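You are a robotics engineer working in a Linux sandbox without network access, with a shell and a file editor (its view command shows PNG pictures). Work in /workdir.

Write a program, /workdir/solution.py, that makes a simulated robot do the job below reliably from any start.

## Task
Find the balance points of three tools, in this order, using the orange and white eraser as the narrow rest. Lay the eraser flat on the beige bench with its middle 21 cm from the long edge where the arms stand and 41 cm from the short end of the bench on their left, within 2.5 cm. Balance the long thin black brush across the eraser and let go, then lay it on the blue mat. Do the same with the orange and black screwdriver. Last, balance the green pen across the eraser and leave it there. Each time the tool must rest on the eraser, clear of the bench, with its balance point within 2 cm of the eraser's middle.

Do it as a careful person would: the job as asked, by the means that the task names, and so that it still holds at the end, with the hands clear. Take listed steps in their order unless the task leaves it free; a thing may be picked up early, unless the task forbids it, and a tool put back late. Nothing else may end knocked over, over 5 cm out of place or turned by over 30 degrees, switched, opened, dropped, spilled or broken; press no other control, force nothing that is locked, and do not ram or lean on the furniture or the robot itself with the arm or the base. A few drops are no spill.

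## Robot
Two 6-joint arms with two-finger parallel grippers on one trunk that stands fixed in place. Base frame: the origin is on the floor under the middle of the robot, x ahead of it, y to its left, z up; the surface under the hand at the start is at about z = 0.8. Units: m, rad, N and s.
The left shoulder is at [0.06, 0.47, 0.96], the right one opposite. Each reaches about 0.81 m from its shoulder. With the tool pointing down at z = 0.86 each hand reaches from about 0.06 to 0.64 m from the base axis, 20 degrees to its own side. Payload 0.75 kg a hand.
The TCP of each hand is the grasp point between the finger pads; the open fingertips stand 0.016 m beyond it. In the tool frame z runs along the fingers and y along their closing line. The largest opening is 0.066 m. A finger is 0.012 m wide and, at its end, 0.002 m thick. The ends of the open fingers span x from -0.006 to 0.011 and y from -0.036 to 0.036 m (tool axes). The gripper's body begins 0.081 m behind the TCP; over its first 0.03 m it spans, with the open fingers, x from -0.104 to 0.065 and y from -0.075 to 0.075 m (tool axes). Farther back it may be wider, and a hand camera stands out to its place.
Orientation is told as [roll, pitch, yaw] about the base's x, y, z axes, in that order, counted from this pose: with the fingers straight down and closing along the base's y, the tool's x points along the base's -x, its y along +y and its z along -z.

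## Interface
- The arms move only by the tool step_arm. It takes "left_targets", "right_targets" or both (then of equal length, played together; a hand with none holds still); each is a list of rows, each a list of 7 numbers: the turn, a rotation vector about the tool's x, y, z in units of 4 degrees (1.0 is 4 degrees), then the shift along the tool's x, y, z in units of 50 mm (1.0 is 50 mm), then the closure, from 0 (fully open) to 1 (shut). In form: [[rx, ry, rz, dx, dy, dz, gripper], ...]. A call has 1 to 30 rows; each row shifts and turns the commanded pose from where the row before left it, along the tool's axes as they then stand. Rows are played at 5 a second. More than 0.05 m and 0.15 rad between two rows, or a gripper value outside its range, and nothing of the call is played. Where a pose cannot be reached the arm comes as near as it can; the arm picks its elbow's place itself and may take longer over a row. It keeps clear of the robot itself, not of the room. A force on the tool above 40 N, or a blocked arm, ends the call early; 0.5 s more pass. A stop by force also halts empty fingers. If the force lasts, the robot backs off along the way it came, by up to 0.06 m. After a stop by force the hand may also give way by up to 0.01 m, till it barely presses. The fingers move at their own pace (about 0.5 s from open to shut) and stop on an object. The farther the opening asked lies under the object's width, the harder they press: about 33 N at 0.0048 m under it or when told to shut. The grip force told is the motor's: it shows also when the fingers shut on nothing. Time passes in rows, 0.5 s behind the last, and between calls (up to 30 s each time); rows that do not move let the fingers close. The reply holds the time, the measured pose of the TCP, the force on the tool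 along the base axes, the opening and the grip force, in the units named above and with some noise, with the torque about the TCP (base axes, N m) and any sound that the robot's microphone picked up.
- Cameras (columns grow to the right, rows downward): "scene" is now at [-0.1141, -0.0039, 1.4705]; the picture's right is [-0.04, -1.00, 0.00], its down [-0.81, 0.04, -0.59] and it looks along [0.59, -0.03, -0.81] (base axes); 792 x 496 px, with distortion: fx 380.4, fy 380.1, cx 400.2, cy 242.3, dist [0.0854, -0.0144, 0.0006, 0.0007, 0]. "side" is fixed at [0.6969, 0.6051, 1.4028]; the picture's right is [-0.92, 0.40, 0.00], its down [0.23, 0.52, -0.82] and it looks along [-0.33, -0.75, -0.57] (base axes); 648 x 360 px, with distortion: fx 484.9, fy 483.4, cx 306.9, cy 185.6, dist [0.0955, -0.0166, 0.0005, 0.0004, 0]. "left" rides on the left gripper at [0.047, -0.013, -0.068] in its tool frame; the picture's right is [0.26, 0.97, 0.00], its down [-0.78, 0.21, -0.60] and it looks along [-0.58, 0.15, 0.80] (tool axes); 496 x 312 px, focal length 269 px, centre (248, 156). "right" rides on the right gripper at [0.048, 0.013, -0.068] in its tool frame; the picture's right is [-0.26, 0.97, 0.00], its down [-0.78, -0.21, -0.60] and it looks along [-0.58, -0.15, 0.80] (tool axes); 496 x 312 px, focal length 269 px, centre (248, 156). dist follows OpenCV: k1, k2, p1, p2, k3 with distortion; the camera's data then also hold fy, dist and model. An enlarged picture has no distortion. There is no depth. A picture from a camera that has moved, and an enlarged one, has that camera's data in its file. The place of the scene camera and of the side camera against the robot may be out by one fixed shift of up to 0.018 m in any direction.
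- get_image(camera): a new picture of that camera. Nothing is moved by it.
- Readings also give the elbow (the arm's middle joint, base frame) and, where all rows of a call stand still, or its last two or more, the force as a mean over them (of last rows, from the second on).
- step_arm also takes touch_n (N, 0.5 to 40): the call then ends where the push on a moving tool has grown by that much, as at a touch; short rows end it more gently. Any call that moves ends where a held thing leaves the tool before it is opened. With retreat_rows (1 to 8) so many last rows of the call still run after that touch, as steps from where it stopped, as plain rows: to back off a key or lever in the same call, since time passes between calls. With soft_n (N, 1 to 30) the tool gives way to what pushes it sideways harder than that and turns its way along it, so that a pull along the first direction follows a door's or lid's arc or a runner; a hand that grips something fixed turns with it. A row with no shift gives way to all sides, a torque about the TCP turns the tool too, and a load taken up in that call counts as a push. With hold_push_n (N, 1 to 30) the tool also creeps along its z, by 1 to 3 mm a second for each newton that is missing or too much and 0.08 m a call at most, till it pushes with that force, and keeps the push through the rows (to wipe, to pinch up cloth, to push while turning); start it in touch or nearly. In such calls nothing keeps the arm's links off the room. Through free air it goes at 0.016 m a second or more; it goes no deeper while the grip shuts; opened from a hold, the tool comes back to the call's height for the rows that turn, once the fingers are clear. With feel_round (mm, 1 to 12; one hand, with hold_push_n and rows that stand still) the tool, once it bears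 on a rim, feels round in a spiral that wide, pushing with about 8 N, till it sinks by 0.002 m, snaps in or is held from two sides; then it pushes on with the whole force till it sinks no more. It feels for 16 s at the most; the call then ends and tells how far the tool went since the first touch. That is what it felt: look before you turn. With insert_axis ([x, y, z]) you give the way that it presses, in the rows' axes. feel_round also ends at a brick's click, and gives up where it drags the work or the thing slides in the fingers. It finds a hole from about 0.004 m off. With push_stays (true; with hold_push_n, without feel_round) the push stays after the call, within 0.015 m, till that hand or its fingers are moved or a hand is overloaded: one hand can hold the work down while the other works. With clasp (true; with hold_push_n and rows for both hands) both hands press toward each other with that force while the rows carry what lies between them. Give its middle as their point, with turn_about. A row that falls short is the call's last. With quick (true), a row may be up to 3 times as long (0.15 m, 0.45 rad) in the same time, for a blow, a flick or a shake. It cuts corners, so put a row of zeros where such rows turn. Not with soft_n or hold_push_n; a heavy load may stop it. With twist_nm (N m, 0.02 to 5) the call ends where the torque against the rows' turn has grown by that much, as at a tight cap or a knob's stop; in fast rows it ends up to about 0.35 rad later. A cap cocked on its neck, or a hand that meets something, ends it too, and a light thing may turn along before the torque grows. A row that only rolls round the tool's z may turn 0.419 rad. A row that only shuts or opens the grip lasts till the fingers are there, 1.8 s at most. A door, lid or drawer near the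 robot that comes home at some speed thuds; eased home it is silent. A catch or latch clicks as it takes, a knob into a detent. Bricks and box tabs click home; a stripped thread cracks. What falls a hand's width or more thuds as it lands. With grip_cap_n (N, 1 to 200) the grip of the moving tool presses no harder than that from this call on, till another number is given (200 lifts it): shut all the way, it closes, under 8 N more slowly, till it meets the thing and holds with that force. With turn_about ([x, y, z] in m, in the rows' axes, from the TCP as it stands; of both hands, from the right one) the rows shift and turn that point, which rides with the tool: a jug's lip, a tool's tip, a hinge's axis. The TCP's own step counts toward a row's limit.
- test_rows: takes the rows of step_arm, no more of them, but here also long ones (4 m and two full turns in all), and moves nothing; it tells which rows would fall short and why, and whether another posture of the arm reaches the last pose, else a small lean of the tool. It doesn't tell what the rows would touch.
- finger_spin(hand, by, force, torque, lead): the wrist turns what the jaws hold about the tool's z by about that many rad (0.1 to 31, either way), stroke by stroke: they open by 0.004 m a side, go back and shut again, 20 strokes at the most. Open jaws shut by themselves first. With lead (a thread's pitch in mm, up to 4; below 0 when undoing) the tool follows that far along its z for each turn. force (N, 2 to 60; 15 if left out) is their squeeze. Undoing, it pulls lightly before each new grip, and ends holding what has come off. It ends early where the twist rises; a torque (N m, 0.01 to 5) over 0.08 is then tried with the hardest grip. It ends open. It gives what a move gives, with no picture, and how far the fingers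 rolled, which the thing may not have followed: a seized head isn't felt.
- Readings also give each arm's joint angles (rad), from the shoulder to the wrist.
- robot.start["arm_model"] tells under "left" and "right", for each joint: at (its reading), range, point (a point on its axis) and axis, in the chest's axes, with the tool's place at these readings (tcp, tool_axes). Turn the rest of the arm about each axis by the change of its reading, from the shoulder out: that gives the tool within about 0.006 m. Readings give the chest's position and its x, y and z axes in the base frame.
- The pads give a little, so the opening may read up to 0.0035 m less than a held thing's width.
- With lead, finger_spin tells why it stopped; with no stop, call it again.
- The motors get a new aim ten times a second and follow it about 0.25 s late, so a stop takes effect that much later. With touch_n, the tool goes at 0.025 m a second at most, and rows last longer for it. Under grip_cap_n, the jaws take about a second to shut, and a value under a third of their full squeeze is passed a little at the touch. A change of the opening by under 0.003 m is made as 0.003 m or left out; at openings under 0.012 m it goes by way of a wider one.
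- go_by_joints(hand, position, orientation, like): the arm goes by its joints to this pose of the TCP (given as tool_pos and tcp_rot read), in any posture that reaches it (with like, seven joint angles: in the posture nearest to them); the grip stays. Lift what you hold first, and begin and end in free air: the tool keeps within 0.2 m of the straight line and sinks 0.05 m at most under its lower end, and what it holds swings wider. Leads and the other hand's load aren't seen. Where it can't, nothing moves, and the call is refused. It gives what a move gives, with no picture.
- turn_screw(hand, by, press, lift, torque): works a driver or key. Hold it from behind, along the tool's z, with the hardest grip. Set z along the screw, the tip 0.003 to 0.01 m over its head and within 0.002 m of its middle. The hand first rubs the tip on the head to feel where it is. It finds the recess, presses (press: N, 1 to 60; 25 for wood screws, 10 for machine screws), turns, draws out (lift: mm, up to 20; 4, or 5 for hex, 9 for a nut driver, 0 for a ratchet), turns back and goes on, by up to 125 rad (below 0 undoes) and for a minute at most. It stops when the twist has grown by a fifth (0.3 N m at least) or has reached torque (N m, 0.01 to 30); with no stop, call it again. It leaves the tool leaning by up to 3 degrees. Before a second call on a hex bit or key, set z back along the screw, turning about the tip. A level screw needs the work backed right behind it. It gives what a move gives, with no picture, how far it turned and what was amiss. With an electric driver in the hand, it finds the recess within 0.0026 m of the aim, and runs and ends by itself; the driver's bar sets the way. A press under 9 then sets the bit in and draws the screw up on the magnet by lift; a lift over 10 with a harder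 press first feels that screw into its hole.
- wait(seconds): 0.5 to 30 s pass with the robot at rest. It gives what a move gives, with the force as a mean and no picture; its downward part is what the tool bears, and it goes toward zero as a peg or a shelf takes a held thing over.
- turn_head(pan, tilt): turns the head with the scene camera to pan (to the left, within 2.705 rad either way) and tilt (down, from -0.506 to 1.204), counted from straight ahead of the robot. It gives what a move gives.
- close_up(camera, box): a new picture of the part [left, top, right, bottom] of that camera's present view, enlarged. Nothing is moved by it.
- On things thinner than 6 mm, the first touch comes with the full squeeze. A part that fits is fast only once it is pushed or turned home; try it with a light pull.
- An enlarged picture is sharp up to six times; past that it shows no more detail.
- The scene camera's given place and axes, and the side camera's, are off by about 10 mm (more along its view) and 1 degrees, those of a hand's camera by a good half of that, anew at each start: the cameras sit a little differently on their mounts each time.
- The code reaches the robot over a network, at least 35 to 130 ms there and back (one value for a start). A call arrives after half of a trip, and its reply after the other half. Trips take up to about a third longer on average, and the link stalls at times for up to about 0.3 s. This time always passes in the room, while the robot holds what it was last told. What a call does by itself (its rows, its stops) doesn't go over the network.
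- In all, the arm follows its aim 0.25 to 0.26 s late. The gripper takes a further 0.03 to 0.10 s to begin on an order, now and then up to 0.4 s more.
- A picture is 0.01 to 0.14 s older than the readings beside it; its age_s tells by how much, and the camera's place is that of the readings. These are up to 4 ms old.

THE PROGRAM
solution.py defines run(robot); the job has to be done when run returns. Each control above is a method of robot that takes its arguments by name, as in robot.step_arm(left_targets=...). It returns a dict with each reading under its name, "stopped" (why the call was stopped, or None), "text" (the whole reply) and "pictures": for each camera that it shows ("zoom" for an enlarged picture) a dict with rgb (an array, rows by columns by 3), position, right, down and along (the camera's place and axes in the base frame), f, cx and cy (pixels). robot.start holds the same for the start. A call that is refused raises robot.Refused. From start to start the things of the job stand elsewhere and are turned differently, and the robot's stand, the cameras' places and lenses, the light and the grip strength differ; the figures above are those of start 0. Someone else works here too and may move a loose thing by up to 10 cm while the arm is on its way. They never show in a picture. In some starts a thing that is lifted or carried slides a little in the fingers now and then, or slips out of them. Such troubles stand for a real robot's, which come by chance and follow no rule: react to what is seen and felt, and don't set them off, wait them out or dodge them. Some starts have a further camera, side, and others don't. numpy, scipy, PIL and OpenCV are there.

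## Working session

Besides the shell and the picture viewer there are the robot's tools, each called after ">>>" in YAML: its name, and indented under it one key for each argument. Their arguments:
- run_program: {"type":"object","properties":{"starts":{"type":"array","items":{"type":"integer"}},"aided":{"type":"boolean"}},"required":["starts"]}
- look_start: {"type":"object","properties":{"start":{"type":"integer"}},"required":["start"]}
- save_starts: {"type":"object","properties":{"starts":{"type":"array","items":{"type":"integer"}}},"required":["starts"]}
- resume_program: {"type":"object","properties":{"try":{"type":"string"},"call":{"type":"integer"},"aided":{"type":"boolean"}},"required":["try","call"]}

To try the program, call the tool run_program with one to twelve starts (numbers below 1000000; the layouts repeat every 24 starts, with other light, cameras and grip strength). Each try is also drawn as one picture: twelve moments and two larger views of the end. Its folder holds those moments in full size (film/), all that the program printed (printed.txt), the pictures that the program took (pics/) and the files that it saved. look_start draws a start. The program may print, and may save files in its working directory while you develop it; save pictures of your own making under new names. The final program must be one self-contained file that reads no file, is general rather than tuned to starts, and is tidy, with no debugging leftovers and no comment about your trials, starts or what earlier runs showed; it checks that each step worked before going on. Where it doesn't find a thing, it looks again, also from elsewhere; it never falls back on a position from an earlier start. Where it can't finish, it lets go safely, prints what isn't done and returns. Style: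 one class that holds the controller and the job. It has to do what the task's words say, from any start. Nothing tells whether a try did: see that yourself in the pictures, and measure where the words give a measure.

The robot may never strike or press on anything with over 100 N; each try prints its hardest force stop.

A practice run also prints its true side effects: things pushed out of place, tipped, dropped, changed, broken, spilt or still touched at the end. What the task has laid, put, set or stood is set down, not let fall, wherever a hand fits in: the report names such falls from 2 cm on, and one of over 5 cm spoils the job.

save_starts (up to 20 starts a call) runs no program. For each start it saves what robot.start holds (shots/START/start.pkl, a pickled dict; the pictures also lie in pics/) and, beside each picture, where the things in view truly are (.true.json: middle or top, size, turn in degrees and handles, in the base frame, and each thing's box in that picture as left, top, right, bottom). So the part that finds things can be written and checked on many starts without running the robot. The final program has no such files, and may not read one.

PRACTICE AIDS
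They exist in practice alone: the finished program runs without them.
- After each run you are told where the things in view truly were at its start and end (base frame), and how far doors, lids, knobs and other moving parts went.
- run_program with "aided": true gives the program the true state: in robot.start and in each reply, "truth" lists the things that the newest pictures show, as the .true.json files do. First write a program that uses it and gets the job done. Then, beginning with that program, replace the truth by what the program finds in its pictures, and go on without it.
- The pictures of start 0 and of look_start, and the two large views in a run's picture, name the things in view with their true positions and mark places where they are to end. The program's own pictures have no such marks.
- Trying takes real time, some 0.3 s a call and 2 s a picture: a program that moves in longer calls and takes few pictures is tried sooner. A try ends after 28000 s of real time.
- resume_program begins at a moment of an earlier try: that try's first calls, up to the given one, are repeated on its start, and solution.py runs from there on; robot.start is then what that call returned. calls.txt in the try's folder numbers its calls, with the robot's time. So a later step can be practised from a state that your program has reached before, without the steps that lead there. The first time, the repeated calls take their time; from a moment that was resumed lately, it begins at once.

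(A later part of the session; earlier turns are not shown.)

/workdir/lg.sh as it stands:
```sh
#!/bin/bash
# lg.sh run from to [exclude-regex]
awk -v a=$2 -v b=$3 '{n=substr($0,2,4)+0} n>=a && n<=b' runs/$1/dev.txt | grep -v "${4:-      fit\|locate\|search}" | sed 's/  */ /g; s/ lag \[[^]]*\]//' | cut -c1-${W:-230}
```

```bash
cd /workdir && ./lg.sh 007_start3 85 125 '      fit\|locate\|search\|move'; echo; ./lg.sh 007_start7 14 44 'move\|fit scene' | cut -c1-170; echo; grep -n 'MISSED screw' runs/007_start*/dev.txt | cut -c1-220
```

```text
[ 86 91] look right brush [414.9 -62.1 805.7] h2.0 p-0.6 ERR [38.9 -2.1 1.7] h-179.0 tilt 0 [0.8, 0.809]
[ 93 97] pre-grip right w33.4 g0.0 tips 8.1 F[-2.3, -3.6, -6.2] brush [414.9 -62.1 805.7] h2.0 p-0.6 ERR [38.9 -2.1 1.7] h-179.0 tilt 0 [0.8, 0.809] TRUE [0.376, -0.06, 0.804] -179.0 eraser [0.423, -0.1, 0.806] -180.0
[ 95 99] gripped right w13.1 g19.5 tips 10.0 F[9.2, 10.9, -0.4] brush [415. -57.7 807.6] h1.6 p-0.6 ERR [39. -2.7 1.6] h179.6 tilt 0 [0.802, 0.811] inhand [-10.1 -0. 18.5] [0. 0.5] TRUE [0.376, -0.055, 0.806] -178.0 eraser [0.423,
[ 97 101] look right brush [418.1 -54.6 833. ] h2.9 p-0.4 ERR [40.1 -1.6 2. ] h-179.1 tilt 1 [0.825, 0.837] inhand [-10.5 0. 18.5] [1. 1.1]
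[ 98 101] look scene brush [413.7 -54.3 830.9] h3.8 p5.4 ERR [35.7 -1.3 -0.1] h-178.2 tilt 1 [0.825, 0.837] inhand [-6.1 0. 18.6] [ 1.9 -3.8]
[101 108] look right brush [ 429. -107.3 839.1] h90.8 p-0.2 ERR [ 2. 33.7 -2.9] h-178.2 tilt 4 [0.832, 0.852] inhand [-7.2 0.1 18.2] [ 1.9 -2.9]
[101 108] look right eraser [ 423.2 -102.7 806.2] h-179.5 p0.2 ERR [ 0.2 -2.7 0.2] h0.5 tilt 0 [0.8, 0.812]
[102 108] look scene brush [ 428.5 -142.6 843.1] h90.2 p-3.2 ERR [ 1.5 -1.6 1.1] h-178.8 tilt 4 [0.832, 0.852] inhand [28.5 0.1 16.3] [1.2 0.2]
[102 108] look scene eraser [ 423.3 -102.3 806.3] h-179.3 p0.2 ERR [ 0.3 -2.3 0.3] h0.7 tilt 0 [0.8, 0.812]
[106 112] look right brush [423.6 -72.2 821.2] h90.6 p1.2 ERR [ 0.6 35.8 0.2] h-178.4 tilt 1 [0.816, 0.827] inhand [-8.7 0.3 18.3] [ 1.7 -1. ]
[106 112] look right eraser [ 423.3 -102.4 806.3] h-179.3 p0.2 ERR [ 0.3 -2.4 0.3] h0.7 tilt 0 [0.8, 0.812]
[107 112] look scene brush [ 422.8 -109.7 822.4] h90.5 p-0.0 ERR [-0.2 -1.7 1.4] h-178.5 tilt 1 [0.816, 0.827] inhand [29.1 0.2 17.1] [1.5 0.2]
[107 112] look scene eraser [ 423. -102.1 806.2] h-179.2 p0.2 ERR [-0. -2.1 0.2] h0.8 tilt 0 [0.8, 0.812]
[109 114] over right w13.1 g19.2 tips 20.7 F[0.9, 0.5, 5.8] brush [ 423.1 -109.6 819.5] h90.7 p0.0 ERR [ 0.1 -1.6 0.5] h-178.3 tilt 1 [0.813, 0.824] inhand [29.1 0.2 17.1] [1.5 0.2] TRUE [0.423, -0.108, 0.819] -91.0 eraser [0.423,
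[114 118] set right w13.1 g18.8 tips 19.6 F[14.1, 15.3, -2.7] brush [ 424.7 -108.2 818.3] h90.6 p0.5 ERR [ 0.7 -1.2 1.3] h-178.4 tilt 1 [0.812, 0.822] inhand [29.1 0.2 17.1] [1.5 0.2] TRUE [0.424, -0.107, 0.817] -91.0 eraser [0.42
[116 120] loosed right w19.1 g0.0 tips 19.5 F[0.8, 1.1, -4.8] brush [ 424.7 -108.2 814.4] h90.6 p0.0 ERR [ 0.7 -1.2 -1.6] h-178.4 tilt 0 [0.812, 0.821] TRUE [0.424, -0.107, 0.816] -91.0 eraser [0.423, -0.1, 0.806] -180.0
[118 121] opened right w42.1 g0.0 tips 19.5 F[-0.9, -1.1, -5.8] brush [ 424.7 -108.2 814.4] h90.6 p0.0 ERR [ 0.7 -1.2 -1.6] h-178.4 tilt 0 [0.812, 0.821] TRUE [0.424, -0.107, 0.816] -91.0 eraser [0.423, -0.1, 0.806] -180.0
[124 130] look right brush [424.1 -70.2 817.6] h90.0 p-2.6 ERR [ 0.1 36.8 1.6] h-179.0 tilt 0 [0.812, 0.821]
[124 130] look right eraser [ 422.8 -103.4 806.3] h-179.3 p0.2 ERR [-0.2 -3.4 0.3] h0.7 tilt 0 [0.8, 0.812]
[125 130] look scene brush [ 424.6 -109.5 817.3] h-89.7 p-0.2 ERR [ 0.6 -2.5 1.3] h1.3 tilt 0 [0.812, 0.821]
[125 130] look scene eraser [ 423.4 -103. 806.4] h-179.3 p0.3 ERR [ 0.4 -3. 0.4] h0.7 tilt 0 [0.8, 0.812]
[125 130] BAL brush True under 12.6 pitch -0.2 eraser at [-6.5 -0.8] true [-7. -1.1] tilt 0 [0.812, 0.821]
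[125 130] plan brush->mat cost 2.5 right at [32.5 0. 13.3] way -1.0 tilt 18 open 42 goal [ 606.7 -206.8 807. ] h-117 q [[1.42, 0.37, 0.86, -1.17], [0.96, 0.26, 0.97, -0.89]] (0.2s)

[ 15 18] fit right right 140/150 m0
[ 15 18] fit right eraser 16/83 m1
[ 15 18] search eraser 0.73 [-0. 0. 0. 0. -0. 3.1]
[ 15 18] fit right eraser 35/77 m1
[ 15 18] locate eraser [0 0 0]
[ 15 18] look right MISSED eraser [243.7 23.5 806.1] h-179.7 p0.1 ERR [-7.3 14.5 0.1] h0.3 tilt 0 [0.8, 0.812]
[ 15 18] SURVEY
[ 17 23] search pen 0.68 [ 0. -0. 0. 0. 0. 0.]
[ 17 23] locate pen [165. 157. 137.]
[ 17 23] look scene pen [ 296.1 -319.3 805. ] h-179.7 p0.1 ERR [-2.9 16.7 -0. ] h0.3 tilt 0 [0.8, 0.81]
[ 18 23] search screwdriver 0.86 [0. 0. 0. 0. 0. 0.]
[ 18 23] locate screwdriver [230. 218. 174.]
[ 18 23] look scene screwdriver [507.1 205. 815.1] h-179.1 p-1.0 ERR [-15.9 15. 0.1] h0.9 tilt 0 [0.8, 0.831]
[ 19 23] search brush 0.68 [ 0. -0. 0. 0. 0. 0.]
[ 19 23] locate brush [208. 198. 178.]
[ 19 23] look scene brush [271.9 -27.4 804.3] h-179.5 p0.0 ERR [-7.1 15.6 0.3] h0.5 tilt 0 [0.8, 0.809]
[ 20 23] search eraser 0.74 [ 0. -0. -0. 0. -0. 0.1]
[ 20 23] locate eraser [56. 53. 47.]
[ 20 23] look scene eraser [243. 24.2 806. ] h-179.7 p0.1 ERR [-8. 15.2 0. ] h0.3 tilt 0 [0.8, 0.812]
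[ 21 23] locate mat [149.]
[ 21 23] look scene mat [ 616.1 -109.4 801.2] h113.9 p0.0 ERR [-7.9 17.6 0.2] h0.9 tilt 0 [0.8, 0.803] (old)
[ 21 23] bench [244. 322. 800.] h0.4 p-0.0 ERR [-11. 12. -0.] h0.4 tilt 0 None
[ 21 23] plan eraser->bench cost 0.7 right at [13. 0. 9.9] way -1.0 tilt 0 open 50 goal [412. -86.8 806.3] h-180 q [[1.05, 0.0, 1.14, 1.23], [1.11, -0.0, 1.12, 0.84]] (0.
[ 23 29] fit right right 137/150 m0
[ 23 29] fit right eraser 23/82 m1
[ 23 29] search eraser 0.72 [-0. 0. 0. 0. -0. 3.1]
[ 23 29] fit right eraser 36/76 m1
[ 23 29] locate eraser [0 0 0]
[ 23 29] look right MISSED eraser [243.5 23.9 806. ] h-179.7 p0.1 ERR [-7.5 14.9 0. ] h0.3 tilt 0 [0.8, 0.812]
[ 23 29] SURVEY
[ 25 34] search pen 0.68 [ 0. -0. -0. 0. 0. 0.]
[ 25 34] locate pen [170. 162. 145.]
[ 25 34] look scene pen [ 294.8 -320.8 805. ] h-179.9 p0.1 ERR [-4.2 15.2 -0. ] h0.1 tilt 0 [0.8, 0.81]
[ 26 34] search screwdriver 0.85 [0. 0. 0. 0. 0. 0.]
[ 26 34] locate screwdriver [230. 218. 113.]
[ 26 34] look scene screwdriver [509.2 204.6 815.3] h-179.5 p-1.3 ERR [-13.8 14.6 0.3] h0.5 tilt 0 [0.8, 0.831]
[ 27 34] search brush 0.71 [0. 0. 0. 0. 0. 0.]
[ 27 34] locate brush [230. 218. 195.]
[ 27 34] look scene brush [271.8 -27.7 804.3] h-179.6 p0.2 ERR [-7.2 15.3 0.3] h0.4 tilt 0 [0.8, 0.809]
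[ 28 34] search eraser 0.72 [ 0. -0. -0. 0. -0. 0.1]
[ 28 34] locate eraser [56. 53. 48.]
[ 28 34] look scene eraser [243.3 24.2 806. ] h-179.6 p0.2 ERR [-7.7 15.2 0. ] h0.4 tilt 0 [0.8, 0.812]
[ 29 34] locate mat [148.]
[ 29 34] look scene mat [ 616.8 -108.9 801.1] h114.0 p0.0 ERR [-7.2 18.1 0.1] h1.0 tilt 0 [0.8, 0.803] (old)
[ 29 34] bench [243.8 322.9 800. ] h0.5 p-0.0 ERR [-11.2 12.9 -0. ] h0.5 tilt 0 None
[ 29 34] plan eraser->bench cost 0.7 right at [13. 0. 9.9] way -1.0 tilt 0 open 50 goal [412.1 -85.7 806.3] h-180 q [[1.05, 0.0, 1.14, 1.23], [1.11, -0.0, 1.12, 0.84]] (0
[ 31 40] fit right eraser 18/84 m1
[ 31 40] search eraser 0.71 [-0. 0. 0. -0. 0. -0.1]
[ 31 40] fit right eraser 43/81 m1
[ 31 40] fit right eraser 44/83 m1
[ 31 40] locate eraser [ 0. 23. 21.]
[ 31 40] fit right bench 15/17 m0
[ 31 40] fit right brush 107/128 m3
[ 31 40] look right eraser [239.8 20.2 806. ] h-179.7 p0.2 ERR [-11.2 11.2 -0. ] h0.3 tilt 0 [0.8, 0.812]
[ 34 44] fit right eraser 67/127 m1
[ 34 44] search eraser 0.80 [ 0. -0. -0. 0. 0. 0.]
[ 34 44] fit right eraser 67/127 m1
[ 34 44] fit right eraser 66/126 m0
[ 34 44] locate eraser [37. 35. 31.]
[ 34 44] fit right bench 50/52 m0
[ 34 44] fit right brush 145/177 m1
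[ 34 44] look right eraser [238.4 18.2 806. ] h-179.6 p0.3 ERR [-12.6 9.2 -0. ] h0.4 tilt 0 [0.8, 0.812]
[ 40 50] fit right eraser 82/154 m1
[ 40 50] search eraser 0.77 [0. 0. 0. 0. 0. 0.]
[ 40 50] fit right eraser 82/154 m1
[ 40 50] fit right eraser 83/155 m0
[ 40 50] locate eraser [46. 44. 40.]
[ 40 50] fit right bench 23/27 m0
[ 40 50] fit right brush 137/171 m0
[ 40 50] look right eraser [237.9 17.2 805.9] h-179.6 p0.3 ERR [-13.1 8.2 -0.1] h0.4 tilt 0 [0.8, 0.812]

runs/007_start0/dev.txt:649:[288   308]   look right MISSED screwdriver [313.3  71.3 814.7] h90.4 p-0.8 ERR [ 0.3 89.3 -0.3] h2.4 tilt 0 [0.8, 0.831]
runs/007_start0/dev.txt:1380:[546   572]   look right MISSED screwdriver [ 663.  -135.1  848.3] h34.9 p0.6 ERR [ 6.   3.9 -3.7] h-0.1 tilt 4 [0.83, 0.875] inhand [-39.8  -0.1  31. ] [-0.8 29. ]
runs/007_start7/dev.txt:1384:[557   566]   look right MISSED screwdriver [598.7 -98.7 847.6] h68.7 p0.6 ERR [-6.3  4.3 -4.4] h0.7 tilt 20 [0.823, 0.88] inhand [-41.7   0.4  27.8] [ 0.6 24.7]
```

```bash
cd /workdir && ls && cat build.sh lg.sh && wc -l src/* && cat src/a_head.py src/b_geom.py
```

```text
__pycache__
base_dev.py
build.sh
core.py
dev.py
lg.sh
mont.py
pics
runs
shots
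showlog.py
solution.py
src
start0
t1.py
t2.py
t3.py
t4.py
t5.py
t6.py
vis.py
vis_old.py
x_notes.py
#!/bin/bash
# build.sh dev [extra.py] | final
cd /workdir
cat src/[a-g]_*.py > core.py
if [ "$1" = final ]; then grep -v '#DEV$' core.py > solution.py; else cat core.py src/z_dev.py $2 > solution.py; fi
cat core.py src/z_dev.py > vis.py
python3 -m py_compile solution.py && wc -l solution.py
#!/bin/bash
# lg.sh run from to [exclude-regex]
awk -v a=$2 -v b=$3 '{n=substr($0,2,4)+0} n>=a && n<=b' runs/$1/dev.txt | grep -v "${4:-      fit\|locate\|search}" | sed 's/  */ /g; s/ lag \[[^]]*\]//' | cut -c1-${W:-230}
   79 src/a_head.py
  354 src/b_geom.py
  141 src/c_est.py
  211 src/d_see.py
   97 src/e_move.py
  156 src/f_plan.py
  242 src/g_job.py
   79 src/z_dev.py
 1359 total
"""Balance a brush, a screwdriver and a pen on an eraser.

Every thing has a small solid model whose outline is fitted to the pictures. One
Kalman filter holds the things' poses together with the errors of the cameras and
the arms, so each look both finds the things and calibrates the robot.
"""
import itertools
from types import SimpleNamespace

import cv2
import numpy as np
from scipy.spatial import cKDTree
from scipy.spatial.transform import Rotation

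HANDS = ("left", "right")
TOOLS = ("brush", "screwdriver", "pen")
LOOSE = ("eraser",) + TOOLS
THINGS = ("bench", "mat") + LOOSE
BENCH_Z = 0.8
RAIL_WIDTH = 0.045                      # metal rail between the beige top and the long edge
SPOT_FROM_FRONT, SPOT_FROM_LEFT = 0.21, 0.41

DARK, ORANGE, GREEN, WHITE, BLUE, BEIGE, METAL, HIDDEN, EMPTY = range(9)

# A thing's x runs along it to its tip. Stations: x, half width, half height (mm) and the
# colour from there on. The first number tells how square the section is (2 is round).
SHAPES = {
    "eraser": (14, [(-31, 10.5, 5.5, METAL), (-29.7, 11.3, 6.1, ORANGE), (8, 11.1, 6.2, WHITE),
                    (28, 11, 6, WHITE), (30.5, 10.3, 4.3, None)]),
    "brush": (6, [(-80, 6.7, 3.9, DARK), (-40, 6.9, 3.8, DARK), (0, 7, 3.8, DARK), (39.9, 7, 3.8, METAL),
                  (40.1, 8.5, 4.3, METAL), (56.5, 8.4, 4.4, METAL), (56.7, 8.3, 2.7, DARK), (79.5, 8.1, 2.5, None)]),
    "screwdriver": (2.5, [(-102, 7, 7, ORANGE), (-99.4, 12.8, 12.8, ORANGE), (-97, 14.8, 14.7, ORANGE),
                          (-86.5, 15.8, 15, DARK), (-71, 15.6, 15.6, DARK), (-49, 15.3, 15.5, DARK),
                          (-39.7, 14.5, 14.6, DARK), (-25.6, 11.9, 11.5, ORANGE), (-20, 11.6, 11.6, ORANGE),
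                          (-10, 12.6, 12.7, ORANGE), (-4.4, 11.7, 12, ORANGE), (-2.4, 8.5, 8, ORANGE),
                          (-2.3, 2.8, 2.8, METAL), (45, 3, 3, METAL), (87.7, 2.8, 2.8, DARK),
                          (97, 3, 3, DARK), (102.3, 1.9, 1.9, None)]),
    "pen": (2, [(-71, 1.8, 1.8, METAL), (-63.2, 1.8, 1.8, GREEN), (-63, 2.8, 2.8, GREEN), (-59.5, 4.5, 4.5, GREEN),
                (-13.7, 4.7, 4.7, METAL), (-11.1, 4.7, 4.7, GREEN), (19.3, 4.7, 4.7, DARK),
                (53.2, 4.3, 4.3, METAL), (71, 0.6, 0.6, None)]),
}
MAT_SIZE = (0.26, 0.20, 0.003)
# A shut finger's stations in the tool frame: z, x from, x to, y from, y to (mm).
FINGER = [(16, -2, 7.9, 0, 1.5), (-14, -12.3, 14.1, 2.8, 14.5), (-30, -18, 17.5, 4.3, 21.5),
          (-42, -22, 23, 5, 29.5), (-60, -25, 25, 7.5, 29)]

# Along a thing's x (m): the first guess of its balance point, and the stretch fit for gripping.
BALANCE_GUESS = {"eraser": 0.0, "brush": 0.008, "screwdriver": -0.040, "pen": 0.0}
GRIP_STRETCH = {"eraser": (-0.016, 0.016), "brush": (-0.06, 0.033), "screwdriver": (-0.075, -0.046),
                "pen": (-0.05, 0.046)}
WIDTH = {"eraser": 0.022, "brush": 0.014, "screwdriver": 0.032, "pen": 0.0095}
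AXIS_HEIGHT = {"eraser": 0.0061, "brush": 0.0044, "screwdriver": 0.0148, "pen": 0.005, "mat": 0.0013}

DOWN = np.diag([-1.0, 1.0, -1.0])
FULL_OPENING = 0.066
GRIP_FORCE = 20
PARKING = {"left": (0.27, 0.47, 1.05), "right": (0.26, -0.55, 1.05)}
HEAD_POSES = ((-0.05, 0.9), (0.3, 0.85), (-0.4, 0.85))
CLUTTER_HEIGHT = 0.07                   # taken for anything on the bench that has no model
MAX_STEPS = 36

# Standard errors: three of place (m) and three of turn (rad), or one for each joint (rad).
SCENE_ERROR = np.array([0.015, 0.015, 0.02, 0.02, 0.02, 0.02])
MOUNT_ERROR = np.array([0.004, 0.004, 0.007, 0.008, 0.008, 0.008])
JOINT_ERROR = np.array([0.016, 0.014, 0.018, 0.04, 0.04, 0.06])
SLACK_ERROR = np.array([0.002, 0.002, 0.002, 0.01, 0.01, 0.01])
FLAW_ERROR = np.array([0.0003, 0.0002, 0.0003, 0.002, 0.002, 0.002])
FLAT_ERROR = np.array([0.04, 0.04, 0.0003, 0.001, 0.001, 0.1])
LYING_ERROR = np.array([0.04, 0.04, 0.0004, 0.02, 0.004, 0.15])
LEANING_ERROR = np.array([0.02, 0.02, 0.006, 0.1, 0.12, 0.15])
HELD_ERROR = np.array([0.003, 0.0005, 0.001, 0.02, 0.02, 0.015])
SLIDE_ERROR = np.array([0.002, 0.0001, 0.0007, 0.005, 0.02, 0.003])
JOSTLE_ERROR = np.array([0.002, 0.002, 0, 0, 0, 0.04])


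class Setback(Exception):
    """A step did not go as planned."""


def frame(rotation=None, position=(0, 0, 0)):
    pose = np.eye(4)
    if rotation is not None:
        pose[:3, :3] = rotation
    pose[:3, 3] = position
    return pose


def turn(vector):
    return cv2.Rodrigues(np.asarray(vector, float))[0]


def nudge(six):
    """The pose for a shift (first three) and a rotation vector (last three)."""
    return frame(turn(six[3:]), six[:3])


def difference(pose):
    return np.r_[pose[:3, 3], Rotation.from_matrix(pose[:3, :3]).as_rotvec()]


def camera_frame(picture):
    axes = np.array([picture["right"], picture["down"], picture["along"]]).T
    return frame(Rotation.from_matrix(axes).as_matrix(), picture["position"])


def inverse(pose):
    return frame(pose[:3, :3].T, -pose[:3, :3].T @ pose[:3, 3])


def apply(pose, points):
    """Move points by a pose, or by each of a stack of poses."""
    shift = pose[:3, 3] if pose.ndim == 2 else pose[:, None, :3, 3]
    return np.asarray(points, float) @ np.swapaxes(pose[..., :3, :3], -1, -2) + shift


def lying(position, heading):
    return frame(turn([0, 0, heading]), position)


def raised(pose, height):
    return frame(None, (0, 0, height)) @ pose


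def heading_of(pose):
    return np.arctan2(pose[1, 0], pose[0, 0])


def unrolled(pose):
    """The same pose, rolled about its x till its y is level."""
    return lying(pose[:3, 3], heading_of(pose)) @ frame(turn([0, -np.arcsin(pose[2, 0]), 0]))


def wrap(angle):
    return (angle + np.pi) % (2 * np.pi) - np.pi


def ramp(value, zero, one):
    return np.clip((value - zero) / (one - zero), 0, 1)


def box(xs, ys, zs):
    return np.array(list(itertools.product(xs, ys, zs)), float)


def solid(name):
    """A thing as convex pieces (corners, colour) in its own frame."""
    if name == "bench":
        return [(box((0, 0.9), (0, -1.6), (0,)), BEIGE)]
    if name == "mat":
        return [(box((-0.5, 0.5), (-0.5, 0.5), (0.5,)) * MAT_SIZE, BLUE)]
    power, stations = SHAPES[name]
    angles = (np.arange(20) + 0.5) * np.pi / 10
    circle = np.c_[np.cos(angles), np.sin(angles)]
    section = np.sign(circle) * np.abs(circle) ** (2 / power)
    section /= section.max()
    rings = [np.c_[np.full(20, x), section * (w, h)] / 1000 for x, w, h, _ in stations]
    return [(np.vstack(rings[i:i + 2]), stations[i][3]) for i in range(len(rings) - 1)]


def fingers(opening, colour):
    """Both fingers as convex pieces in the tool frame; only their ends get the colour."""
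    pieces = []
    for side in (-1, 1):
        rings = [(box((a, b), (c, d), (z,)) / 1000 + (0, opening / 2, 0)) * (1, side, 1)
                 for z, a, b, c, d in FINGER]
        pieces += [(np.vstack(rings[i:i + 2]), HIDDEN if i else colour) for i in range(len(rings) - 1)]
    return pieces


HAND_BODY = [(box((-0.025, 0.025), (-0.077, 0.077), (-0.12, -0.06)), HIDDEN),
             (box((0.0, 0.068), (-0.028, 0.028), (-0.11, -0.055)), HIDDEN),
             (box((-0.106, 0.0), (-0.03, 0.03), (-0.15, -0.081)), HIDDEN),
             (box((-0.04, 0.04), (-0.04, 0.04), (-0.24, -0.11)), HIDDEN)]


def corners_of(pieces):
    return np.vstack([corners for corners, _ in pieces])


def cloud(pieces, spacing):
    """Points spread through convex pieces, for measuring gaps."""
    points = []
    for corners, _ in pieces:
        first, second = np.triu_indices(len(corners), 1)
        count = int(np.ptp(corners, axis=0).max() / spacing) + 2
        points.append(np.linspace(corners[first], corners[second], count).reshape(-1, 3))
    points = np.vstack(points)
    return points[np.unique(np.round(points / spacing), axis=0, return_index=True)[1]]


def spine(name):
    """Points along a thing's axis."""
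    stations = SHAPES[name][1]
    return box(np.linspace(stations[0][0], stations[-1][0], 21) / 1000, (0,), (0,))


def project(lens, points):
    return lens.centre + lens.f * points[..., :2] / points[..., 2:]


def silhouette(lens, corners, near=0.008):
    """The corners (camera frame) that make up a convex piece's outline, in order."""
    behind = corners[:, 2] < near
    if behind.all():
        return corners[:0]
    if behind.any():
        a, b = corners[~behind][:, None], corners[behind][None]
        cuts = a + (b - a) * (near - a[..., 2:]) / (b[..., 2:] - a[..., 2:])
        corners = np.vstack([corners[~behind], cuts.reshape(-1, 3)])
    return corners[cv2.convexHull(project(lens, corners).astype(np.float32), returnPoints=False)[:, 0]]


def paint(canvas, lens, pose, pieces, margin=0):
    """Paint the pieces' colours, far ones first; return their outlines."""
    eye = inverse(pose)[0, 3]

    def order(piece):
        along = piece[0][:, 0]
        return piece[1] == HIDDEN, -max(along.min() - eye, eye - along.max())

    outlines = []
    for corners, colour in sorted(pieces, key=order):
        outline = silhouette(lens, apply(pose, corners))
        if len(outline) > 2:
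            polygon = np.round(project(lens, outline) * 16).astype(np.int32)
            cv2.fillConvexPoly(canvas, polygon, colour, shift=4)
            if margin:
                cv2.polylines(canvas, [polygon], True, colour, 2 * margin, shift=4)
            outlines.append((outline, colour))
    return outlines


def sample(image, pixels):
    pixels = pixels.astype(np.float32)
    return cv2.remap(image, pixels[..., 0], pixels[..., 1], cv2.INTER_LINEAR, borderMode=cv2.BORDER_REPLICATE)


def colour_shares(rgb, on_bench):
    """How far each pixel has each colour, judged against the bench's beige."""
    soft = cv2.GaussianBlur(rgb, (0, 0), 0.8) + 6
    red, green, blue = cv2.split(soft)
    beige = (green > 1.04 * blue) & (red > blue) & (green > 0.55 * np.percentile(green, 90))
    if (beige & on_bench).sum() > 2000:
        beige &= on_bench
    reference = np.median(soft[beige], axis=0) if beige.sum() > 200 else np.float32([190, 178, 146])
    red, green, blue = cv2.split(np.log(soft / reference))
    warm, cold, light = red - green, blue - green, (red + green + blue) / 3
    shares = {ORANGE: ramp(warm, 0.10, 0.18) * ramp(cold, -0.03, -0.10) * ramp(light, -1.6, -1.2),
              GREEN: ramp(warm, -0.12, -0.24) * ramp(cold, 0.10, 0.02) * ramp(light, -1.6, -1.2),
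              BLUE: ramp(warm, -0.11, -0.19) * ramp(cold, 0.08, 0.16) * ramp(light, -0.9, -0.65)}
    plain = np.clip(1 - sum(shares.values()), 0, 1)
    grey = ramp(cold, 0.03, 0.10)
    shares[DARK] = plain * ramp(light - 0.25 * grey, -0.7, -0.9)
    shares[WHITE] = (plain - shares[DARK]) * grey
    shares[BEIGE] = (plain - shares[DARK]) * (1 - grey)
    return shares


def edge_points(lens, pose, pieces, hidden):
    """Points on a model's visible edges: place (own frame), pixel, normal, colours inside and out."""
    canvas = np.full(hidden.shape, EMPTY, np.uint8)
    outlines = paint(canvas, lens, pose, pieces)
    canvas[hidden] = HIDDEN
    points, normals, colours = [np.zeros((0, 3))], [np.zeros((0, 2))], []
    for outline, colour in outlines:
        if colour == HIDDEN:
            continue
        ring = np.vstack([outline, outline[:1]])
        sides = np.diff(project(lens, ring), axis=0)
        lengths = np.hypot(*sides.T) + 1e-9
        ends = np.cumsum(lengths)
        marks = np.arange(0.5, ends[-1], 8 if colour in (BEIGE, BLUE) else 3)
        side = np.searchsorted(ends, marks)
        rest = ((ends[side] - marks) / lengths[side])[:, None]
        a, b = rest / ring[side, 2:], (1 - rest) / ring[side + 1, 2:]
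        points.append((a * ring[side] + b * ring[side + 1]) / (a + b))
        normals.append(sides[side][:, ::-1] * (1, -1) / lengths[side, None])
        colours += [colour] * len(marks)
    points, normals, colours = np.vstack(points), np.vstack(normals), np.array(colours, int)
    pixels = project(lens, points)
    keep = np.flatnonzero(((pixels > 4) & (pixels < np.array(hidden.shape[::-1]) - 5)).all(axis=1))
    inner, outer = (canvas[tuple(np.round(pixels[keep] + step * normals[keep]).astype(int).T[::-1])]
                    for step in (-1.2, 2))
    edge = (inner == colours[keep]) & (outer != inner) & (outer != HIDDEN) & (np.minimum(inner, outer) < METAL)
    keep = keep[edge]
    return apply(inverse(pose), points[keep]), pixels[keep], normals[keep], inner[edge], outer[edge]


def match_edges(view, pose, pieces, hidden, reach):
    """Seek each model edge in the picture, up to `reach` pixels along its normal."""
    points, pixels, normals, inner, outer = edge_points(view.lens, pose, pieces, hidden)
    if len(points) == 0:
        return SimpleNamespace(points=points, pixels=pixels, normals=normals, sought=0)
    steps = np.arange(-reach - 3, reach + 4)
    lines = pixels[:, None] + steps[:, None] * normals[:, None]
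    shares = np.zeros((EMPTY + 1,) + lines.shape[:2])
    for colour, share in view.shares.items():
        shares[colour] = sample(share, lines)
    rows = np.arange(len(points))
    inside, outside = shares[inner, rows], shares[outer, rows]
    inside = np.where(inner[:, None] == METAL, 1 - outside, inside)
    outside = np.where(outer[:, None] >= METAL, 1 - inside, outside)
    outside *= np.where(outer[:, None] == EMPTY, 1 - shares[DARK], 1)

    def around(values, offsets):
        return np.mean([values[:, 3 + k:len(steps) - 3 + k] for k in offsets], axis=0)

    strength = around(inside, (-3, -2, -1)) + around(outside, (1, 2, 3)) - 1
    best = np.argmax(strength - 0.2 * np.abs(steps[3:-3]) / reach, axis=1)
    found = strength[rows, best] > 0.5
    pixels = lines[rows, best + 3]
    fine = np.arange(-3, 3.1, 0.5)
    for _ in range(2):
        profile = sample(view.rgb, pixels[:, None] + fine[:, None] * normals[:, None])
        profile -= profile[:, -2:].mean(axis=1, keepdims=True)
        contrast = profile[:, :2].mean(axis=1, keepdims=True)
        within = (profile * contrast).sum(axis=2) / ((contrast ** 2).sum(axis=2) + 1)
        pixels = pixels + normals * (0.5 * ramp(within, 0.2, 0.8).sum(axis=1, keepdims=True) - 3.25)
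    return SimpleNamespace(points=points[found], pixels=pixels[found], normals=normals[found], sought=len(points))


def edge_errors(lens, pose, edges):
    """How far each matched edge is missed, how that changes with the pose, and its noise (pixels)."""
    seen = apply(pose, edges.points)
    misses = ((edges.pixels - project(lens, seen)) * edges.normals).sum(axis=1)
    scale = lens.f / np.maximum(seen[:, 2], 0.005)
    depthwise = -(edges.normals * seen[:, :2]).sum(axis=1) * scale / lens.f
    slope = (np.c_[edges.normals, depthwise] * scale[:, None]) @ pose[:3, :3]
    return misses, np.c_[slope, np.cross(edges.points, slope)], np.hypot(0.5, 0.0003 * scale)


def from_above(view, camera, places):
    """The pixels at which a grid of places shows."""
    seen = apply(inverse(camera), places)
    seen[..., 2] = np.maximum(seen[..., 2], 1e-3)
    return np.clip(project(view.lens, seen), -9, 9999)


def in_sight(hidden, pixels):
    return sample(np.pad(np.float32(~hidden)[1:-1, 1:-1], 1), pixels)


def search(view, camera, pieces, hidden, guess, extent, headings):
    """Slide and turn a model over the picture, seen from above; return the best score and pose."""
    size = max(np.linalg.norm(corners, axis=1).max() for corners, _ in pieces) + 0.015
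    cell, drop = 0.002, camera[2, 3] - guess[2, 3]
    above = frame(np.diag([1.0, -1.0, -1.0]), camera[:3, 3])
    middle = apply(inverse(above), guess[:3, 3])[:2] / cell
    half, slack = int(size / cell), (np.asarray(extent) / cell).astype(int)
    u, v = np.meshgrid(*(np.arange(-half - s, half + s + 1) * cell for s in slack))
    pixels = from_above(view, camera, guess[:3, 3] + np.dstack([u, -v, 0 * u]))
    visible = in_sight(hidden, pixels)
    colours = {colour for _, colour in pieces if colour < METAL}
    maps = {colour: visible * (2 * sample(view.shares[colour], pixels) - 1) for colour in colours}
    lens = SimpleNamespace(f=drop / cell, centre=half - middle)
    best = (-1.0, guess)
    for heading in headings:
        pose = frame(turn([0, 0, heading]) @ guess[:3, :3], guess[:3, 3])
        canvas = np.full((2 * half + 1,) * 2, EMPTY, np.uint8)
        paint(canvas, lens, inverse(above) @ pose, pieces)
        score, total = 0, 1e-6
        for colour in colours:
            part = np.float32(canvas == colour)
            rim = cv2.dilate(part, np.ones((7, 7), np.uint8)) - part
            kernel = (part - rim * part.sum() / max(rim.sum(), 1)) * (0.5 if colour == WHITE else 1)
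            score = score + cv2.matchTemplate(maps[colour], np.float32(kernel), cv2.TM_CCORR)
            total += np.abs(kernel).sum()
        _, top, _, place = cv2.minMaxLoc(score / total)
        if top > best[0]:
            pose[:2, 3] += (place - slack) * (cell, -cell)
            best = (top, pose)
    return best


def arm_sizes(start, hand):
    model = start["arm_model"][hand]
    joints = np.array([model["point"][1], model["point"][3], model["point"][5], model["tcp"]])
    upper, fore, last = np.linalg.norm(np.diff(joints, axis=0), axis=1)
    return SimpleNamespace(shoulder=joints[0] + start["chest position"], upper=upper, fore=fore, last=last)


def forward(arm, angles):
    """The tool's pose for swing, shoulder, elbow, forearm roll, wrist bend and wrist roll."""
    rotation, position = np.eye(3), arm.shoulder
    for angle, axis, length in zip(angles, (2, 1, 1, 2, 1, 2), (0, arm.upper, arm.fore, 0, arm.last, 0)):
        rotation = rotation @ turn(angle * np.eye(3)[axis])
        position = position + length * rotation[:, 2]
    return frame(rotation, position)


def backward(arm, poses):
    """The joint angles for each of a stack of tool poses."""
    wrist = poses[:, :3, 3] - arm.last * poses[:, :3, 2] - arm.shoulder
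    span = np.linalg.norm(wrist, axis=1)
    swing = np.arctan2(wrist[:, 1], wrist[:, 0])
    elbow = np.arccos(np.clip((span ** 2 - arm.upper ** 2 - arm.fore ** 2) / (2 * arm.upper * arm.fore), -1, 1))
    shoulder = np.arccos(wrist[:, 2] / span) - np.arctan2(np.sin(elbow), arm.upper / arm.fore + np.cos(elbow))
    forearm = Rotation.from_euler("ZY", np.c_[swing, shoulder + elbow]).as_matrix()
    rest = np.swapaxes(forearm, 1, 2) @ poses[:, :3, :3]
    return np.c_[swing, shoulder, elbow, np.arctan2(rest[:, 1, 2], rest[:, 0, 2]),
                 np.arccos(np.clip(rest[:, 2, 2], -1, 1)), np.arctan2(rest[:, 2, 1], -rest[:, 2, 0])]


def strain(arm, poses):
    """How awkward each tool pose is for the arm; infinite where it can't be worked in."""
    _, _, elbow, twist, bend, roll = np.abs(backward(arm, poses)).T
    radius = np.linalg.norm(poses[:, :2, 3] - arm.shoulder[:2], axis=1)
    cost = (6 * ramp(elbow, 1.05, 0.62) ** 2 + 6 * ramp(bend, 0.65, 0.2) ** 2 + 9 * ramp(radius, 0.21, 0.15) ** 2
            + (twist / 1.2) ** 2 + (roll / 1.8) ** 4)
    return np.where((elbow > 0.62) & (bend > 0.2) & (twist < 2.2) & (roll < 2.85), cost, np.inf)


def friction_band(arm, angles):
    """How far each joint's reading lies above its command while it grows, and while it shrinks."""
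    lever = arm.upper * np.sin(angles[1]) + arm.fore * np.sin(angles[1] + angles[2])
    return (np.array([-0.002, 0.004, -0.001, -0.003, -0.003, -0.002]),
            np.array([0.002, 0.09 * lever, 0.013, 0.003, 0.004, 0.002]))


def straight_path(arm, start, goal, pace):
    """Tool poses along a straight line, turning the way round that the wrist can follow."""
    def facing(pose):
        bearing = np.arctan2(*(pose[:2, 3] - arm.shoulder[:2])[::-1])
        return bearing + wrap(np.arctan2(-pose[0, 1], pose[1, 1]) - bearing)

    swing = np.array([0, 0, facing(goal) - facing(start)])
    lean = Rotation.from_matrix((turn(swing) @ start[:3, :3]).T @ goal[:3, :3]).as_rotvec()
    shift = goal[:3, 3] - start[:3, 3]
    count = int(max(np.linalg.norm(shift), 0.22 * (abs(swing[2]) + np.linalg.norm(lean))) / pace) + 1
    return np.array([frame(turn(part * swing) @ start[:3, :3] @ turn(part * lean), start[:3, 3] + part * shift)
                     for part in np.linspace(0, 1, count + 1)])
```

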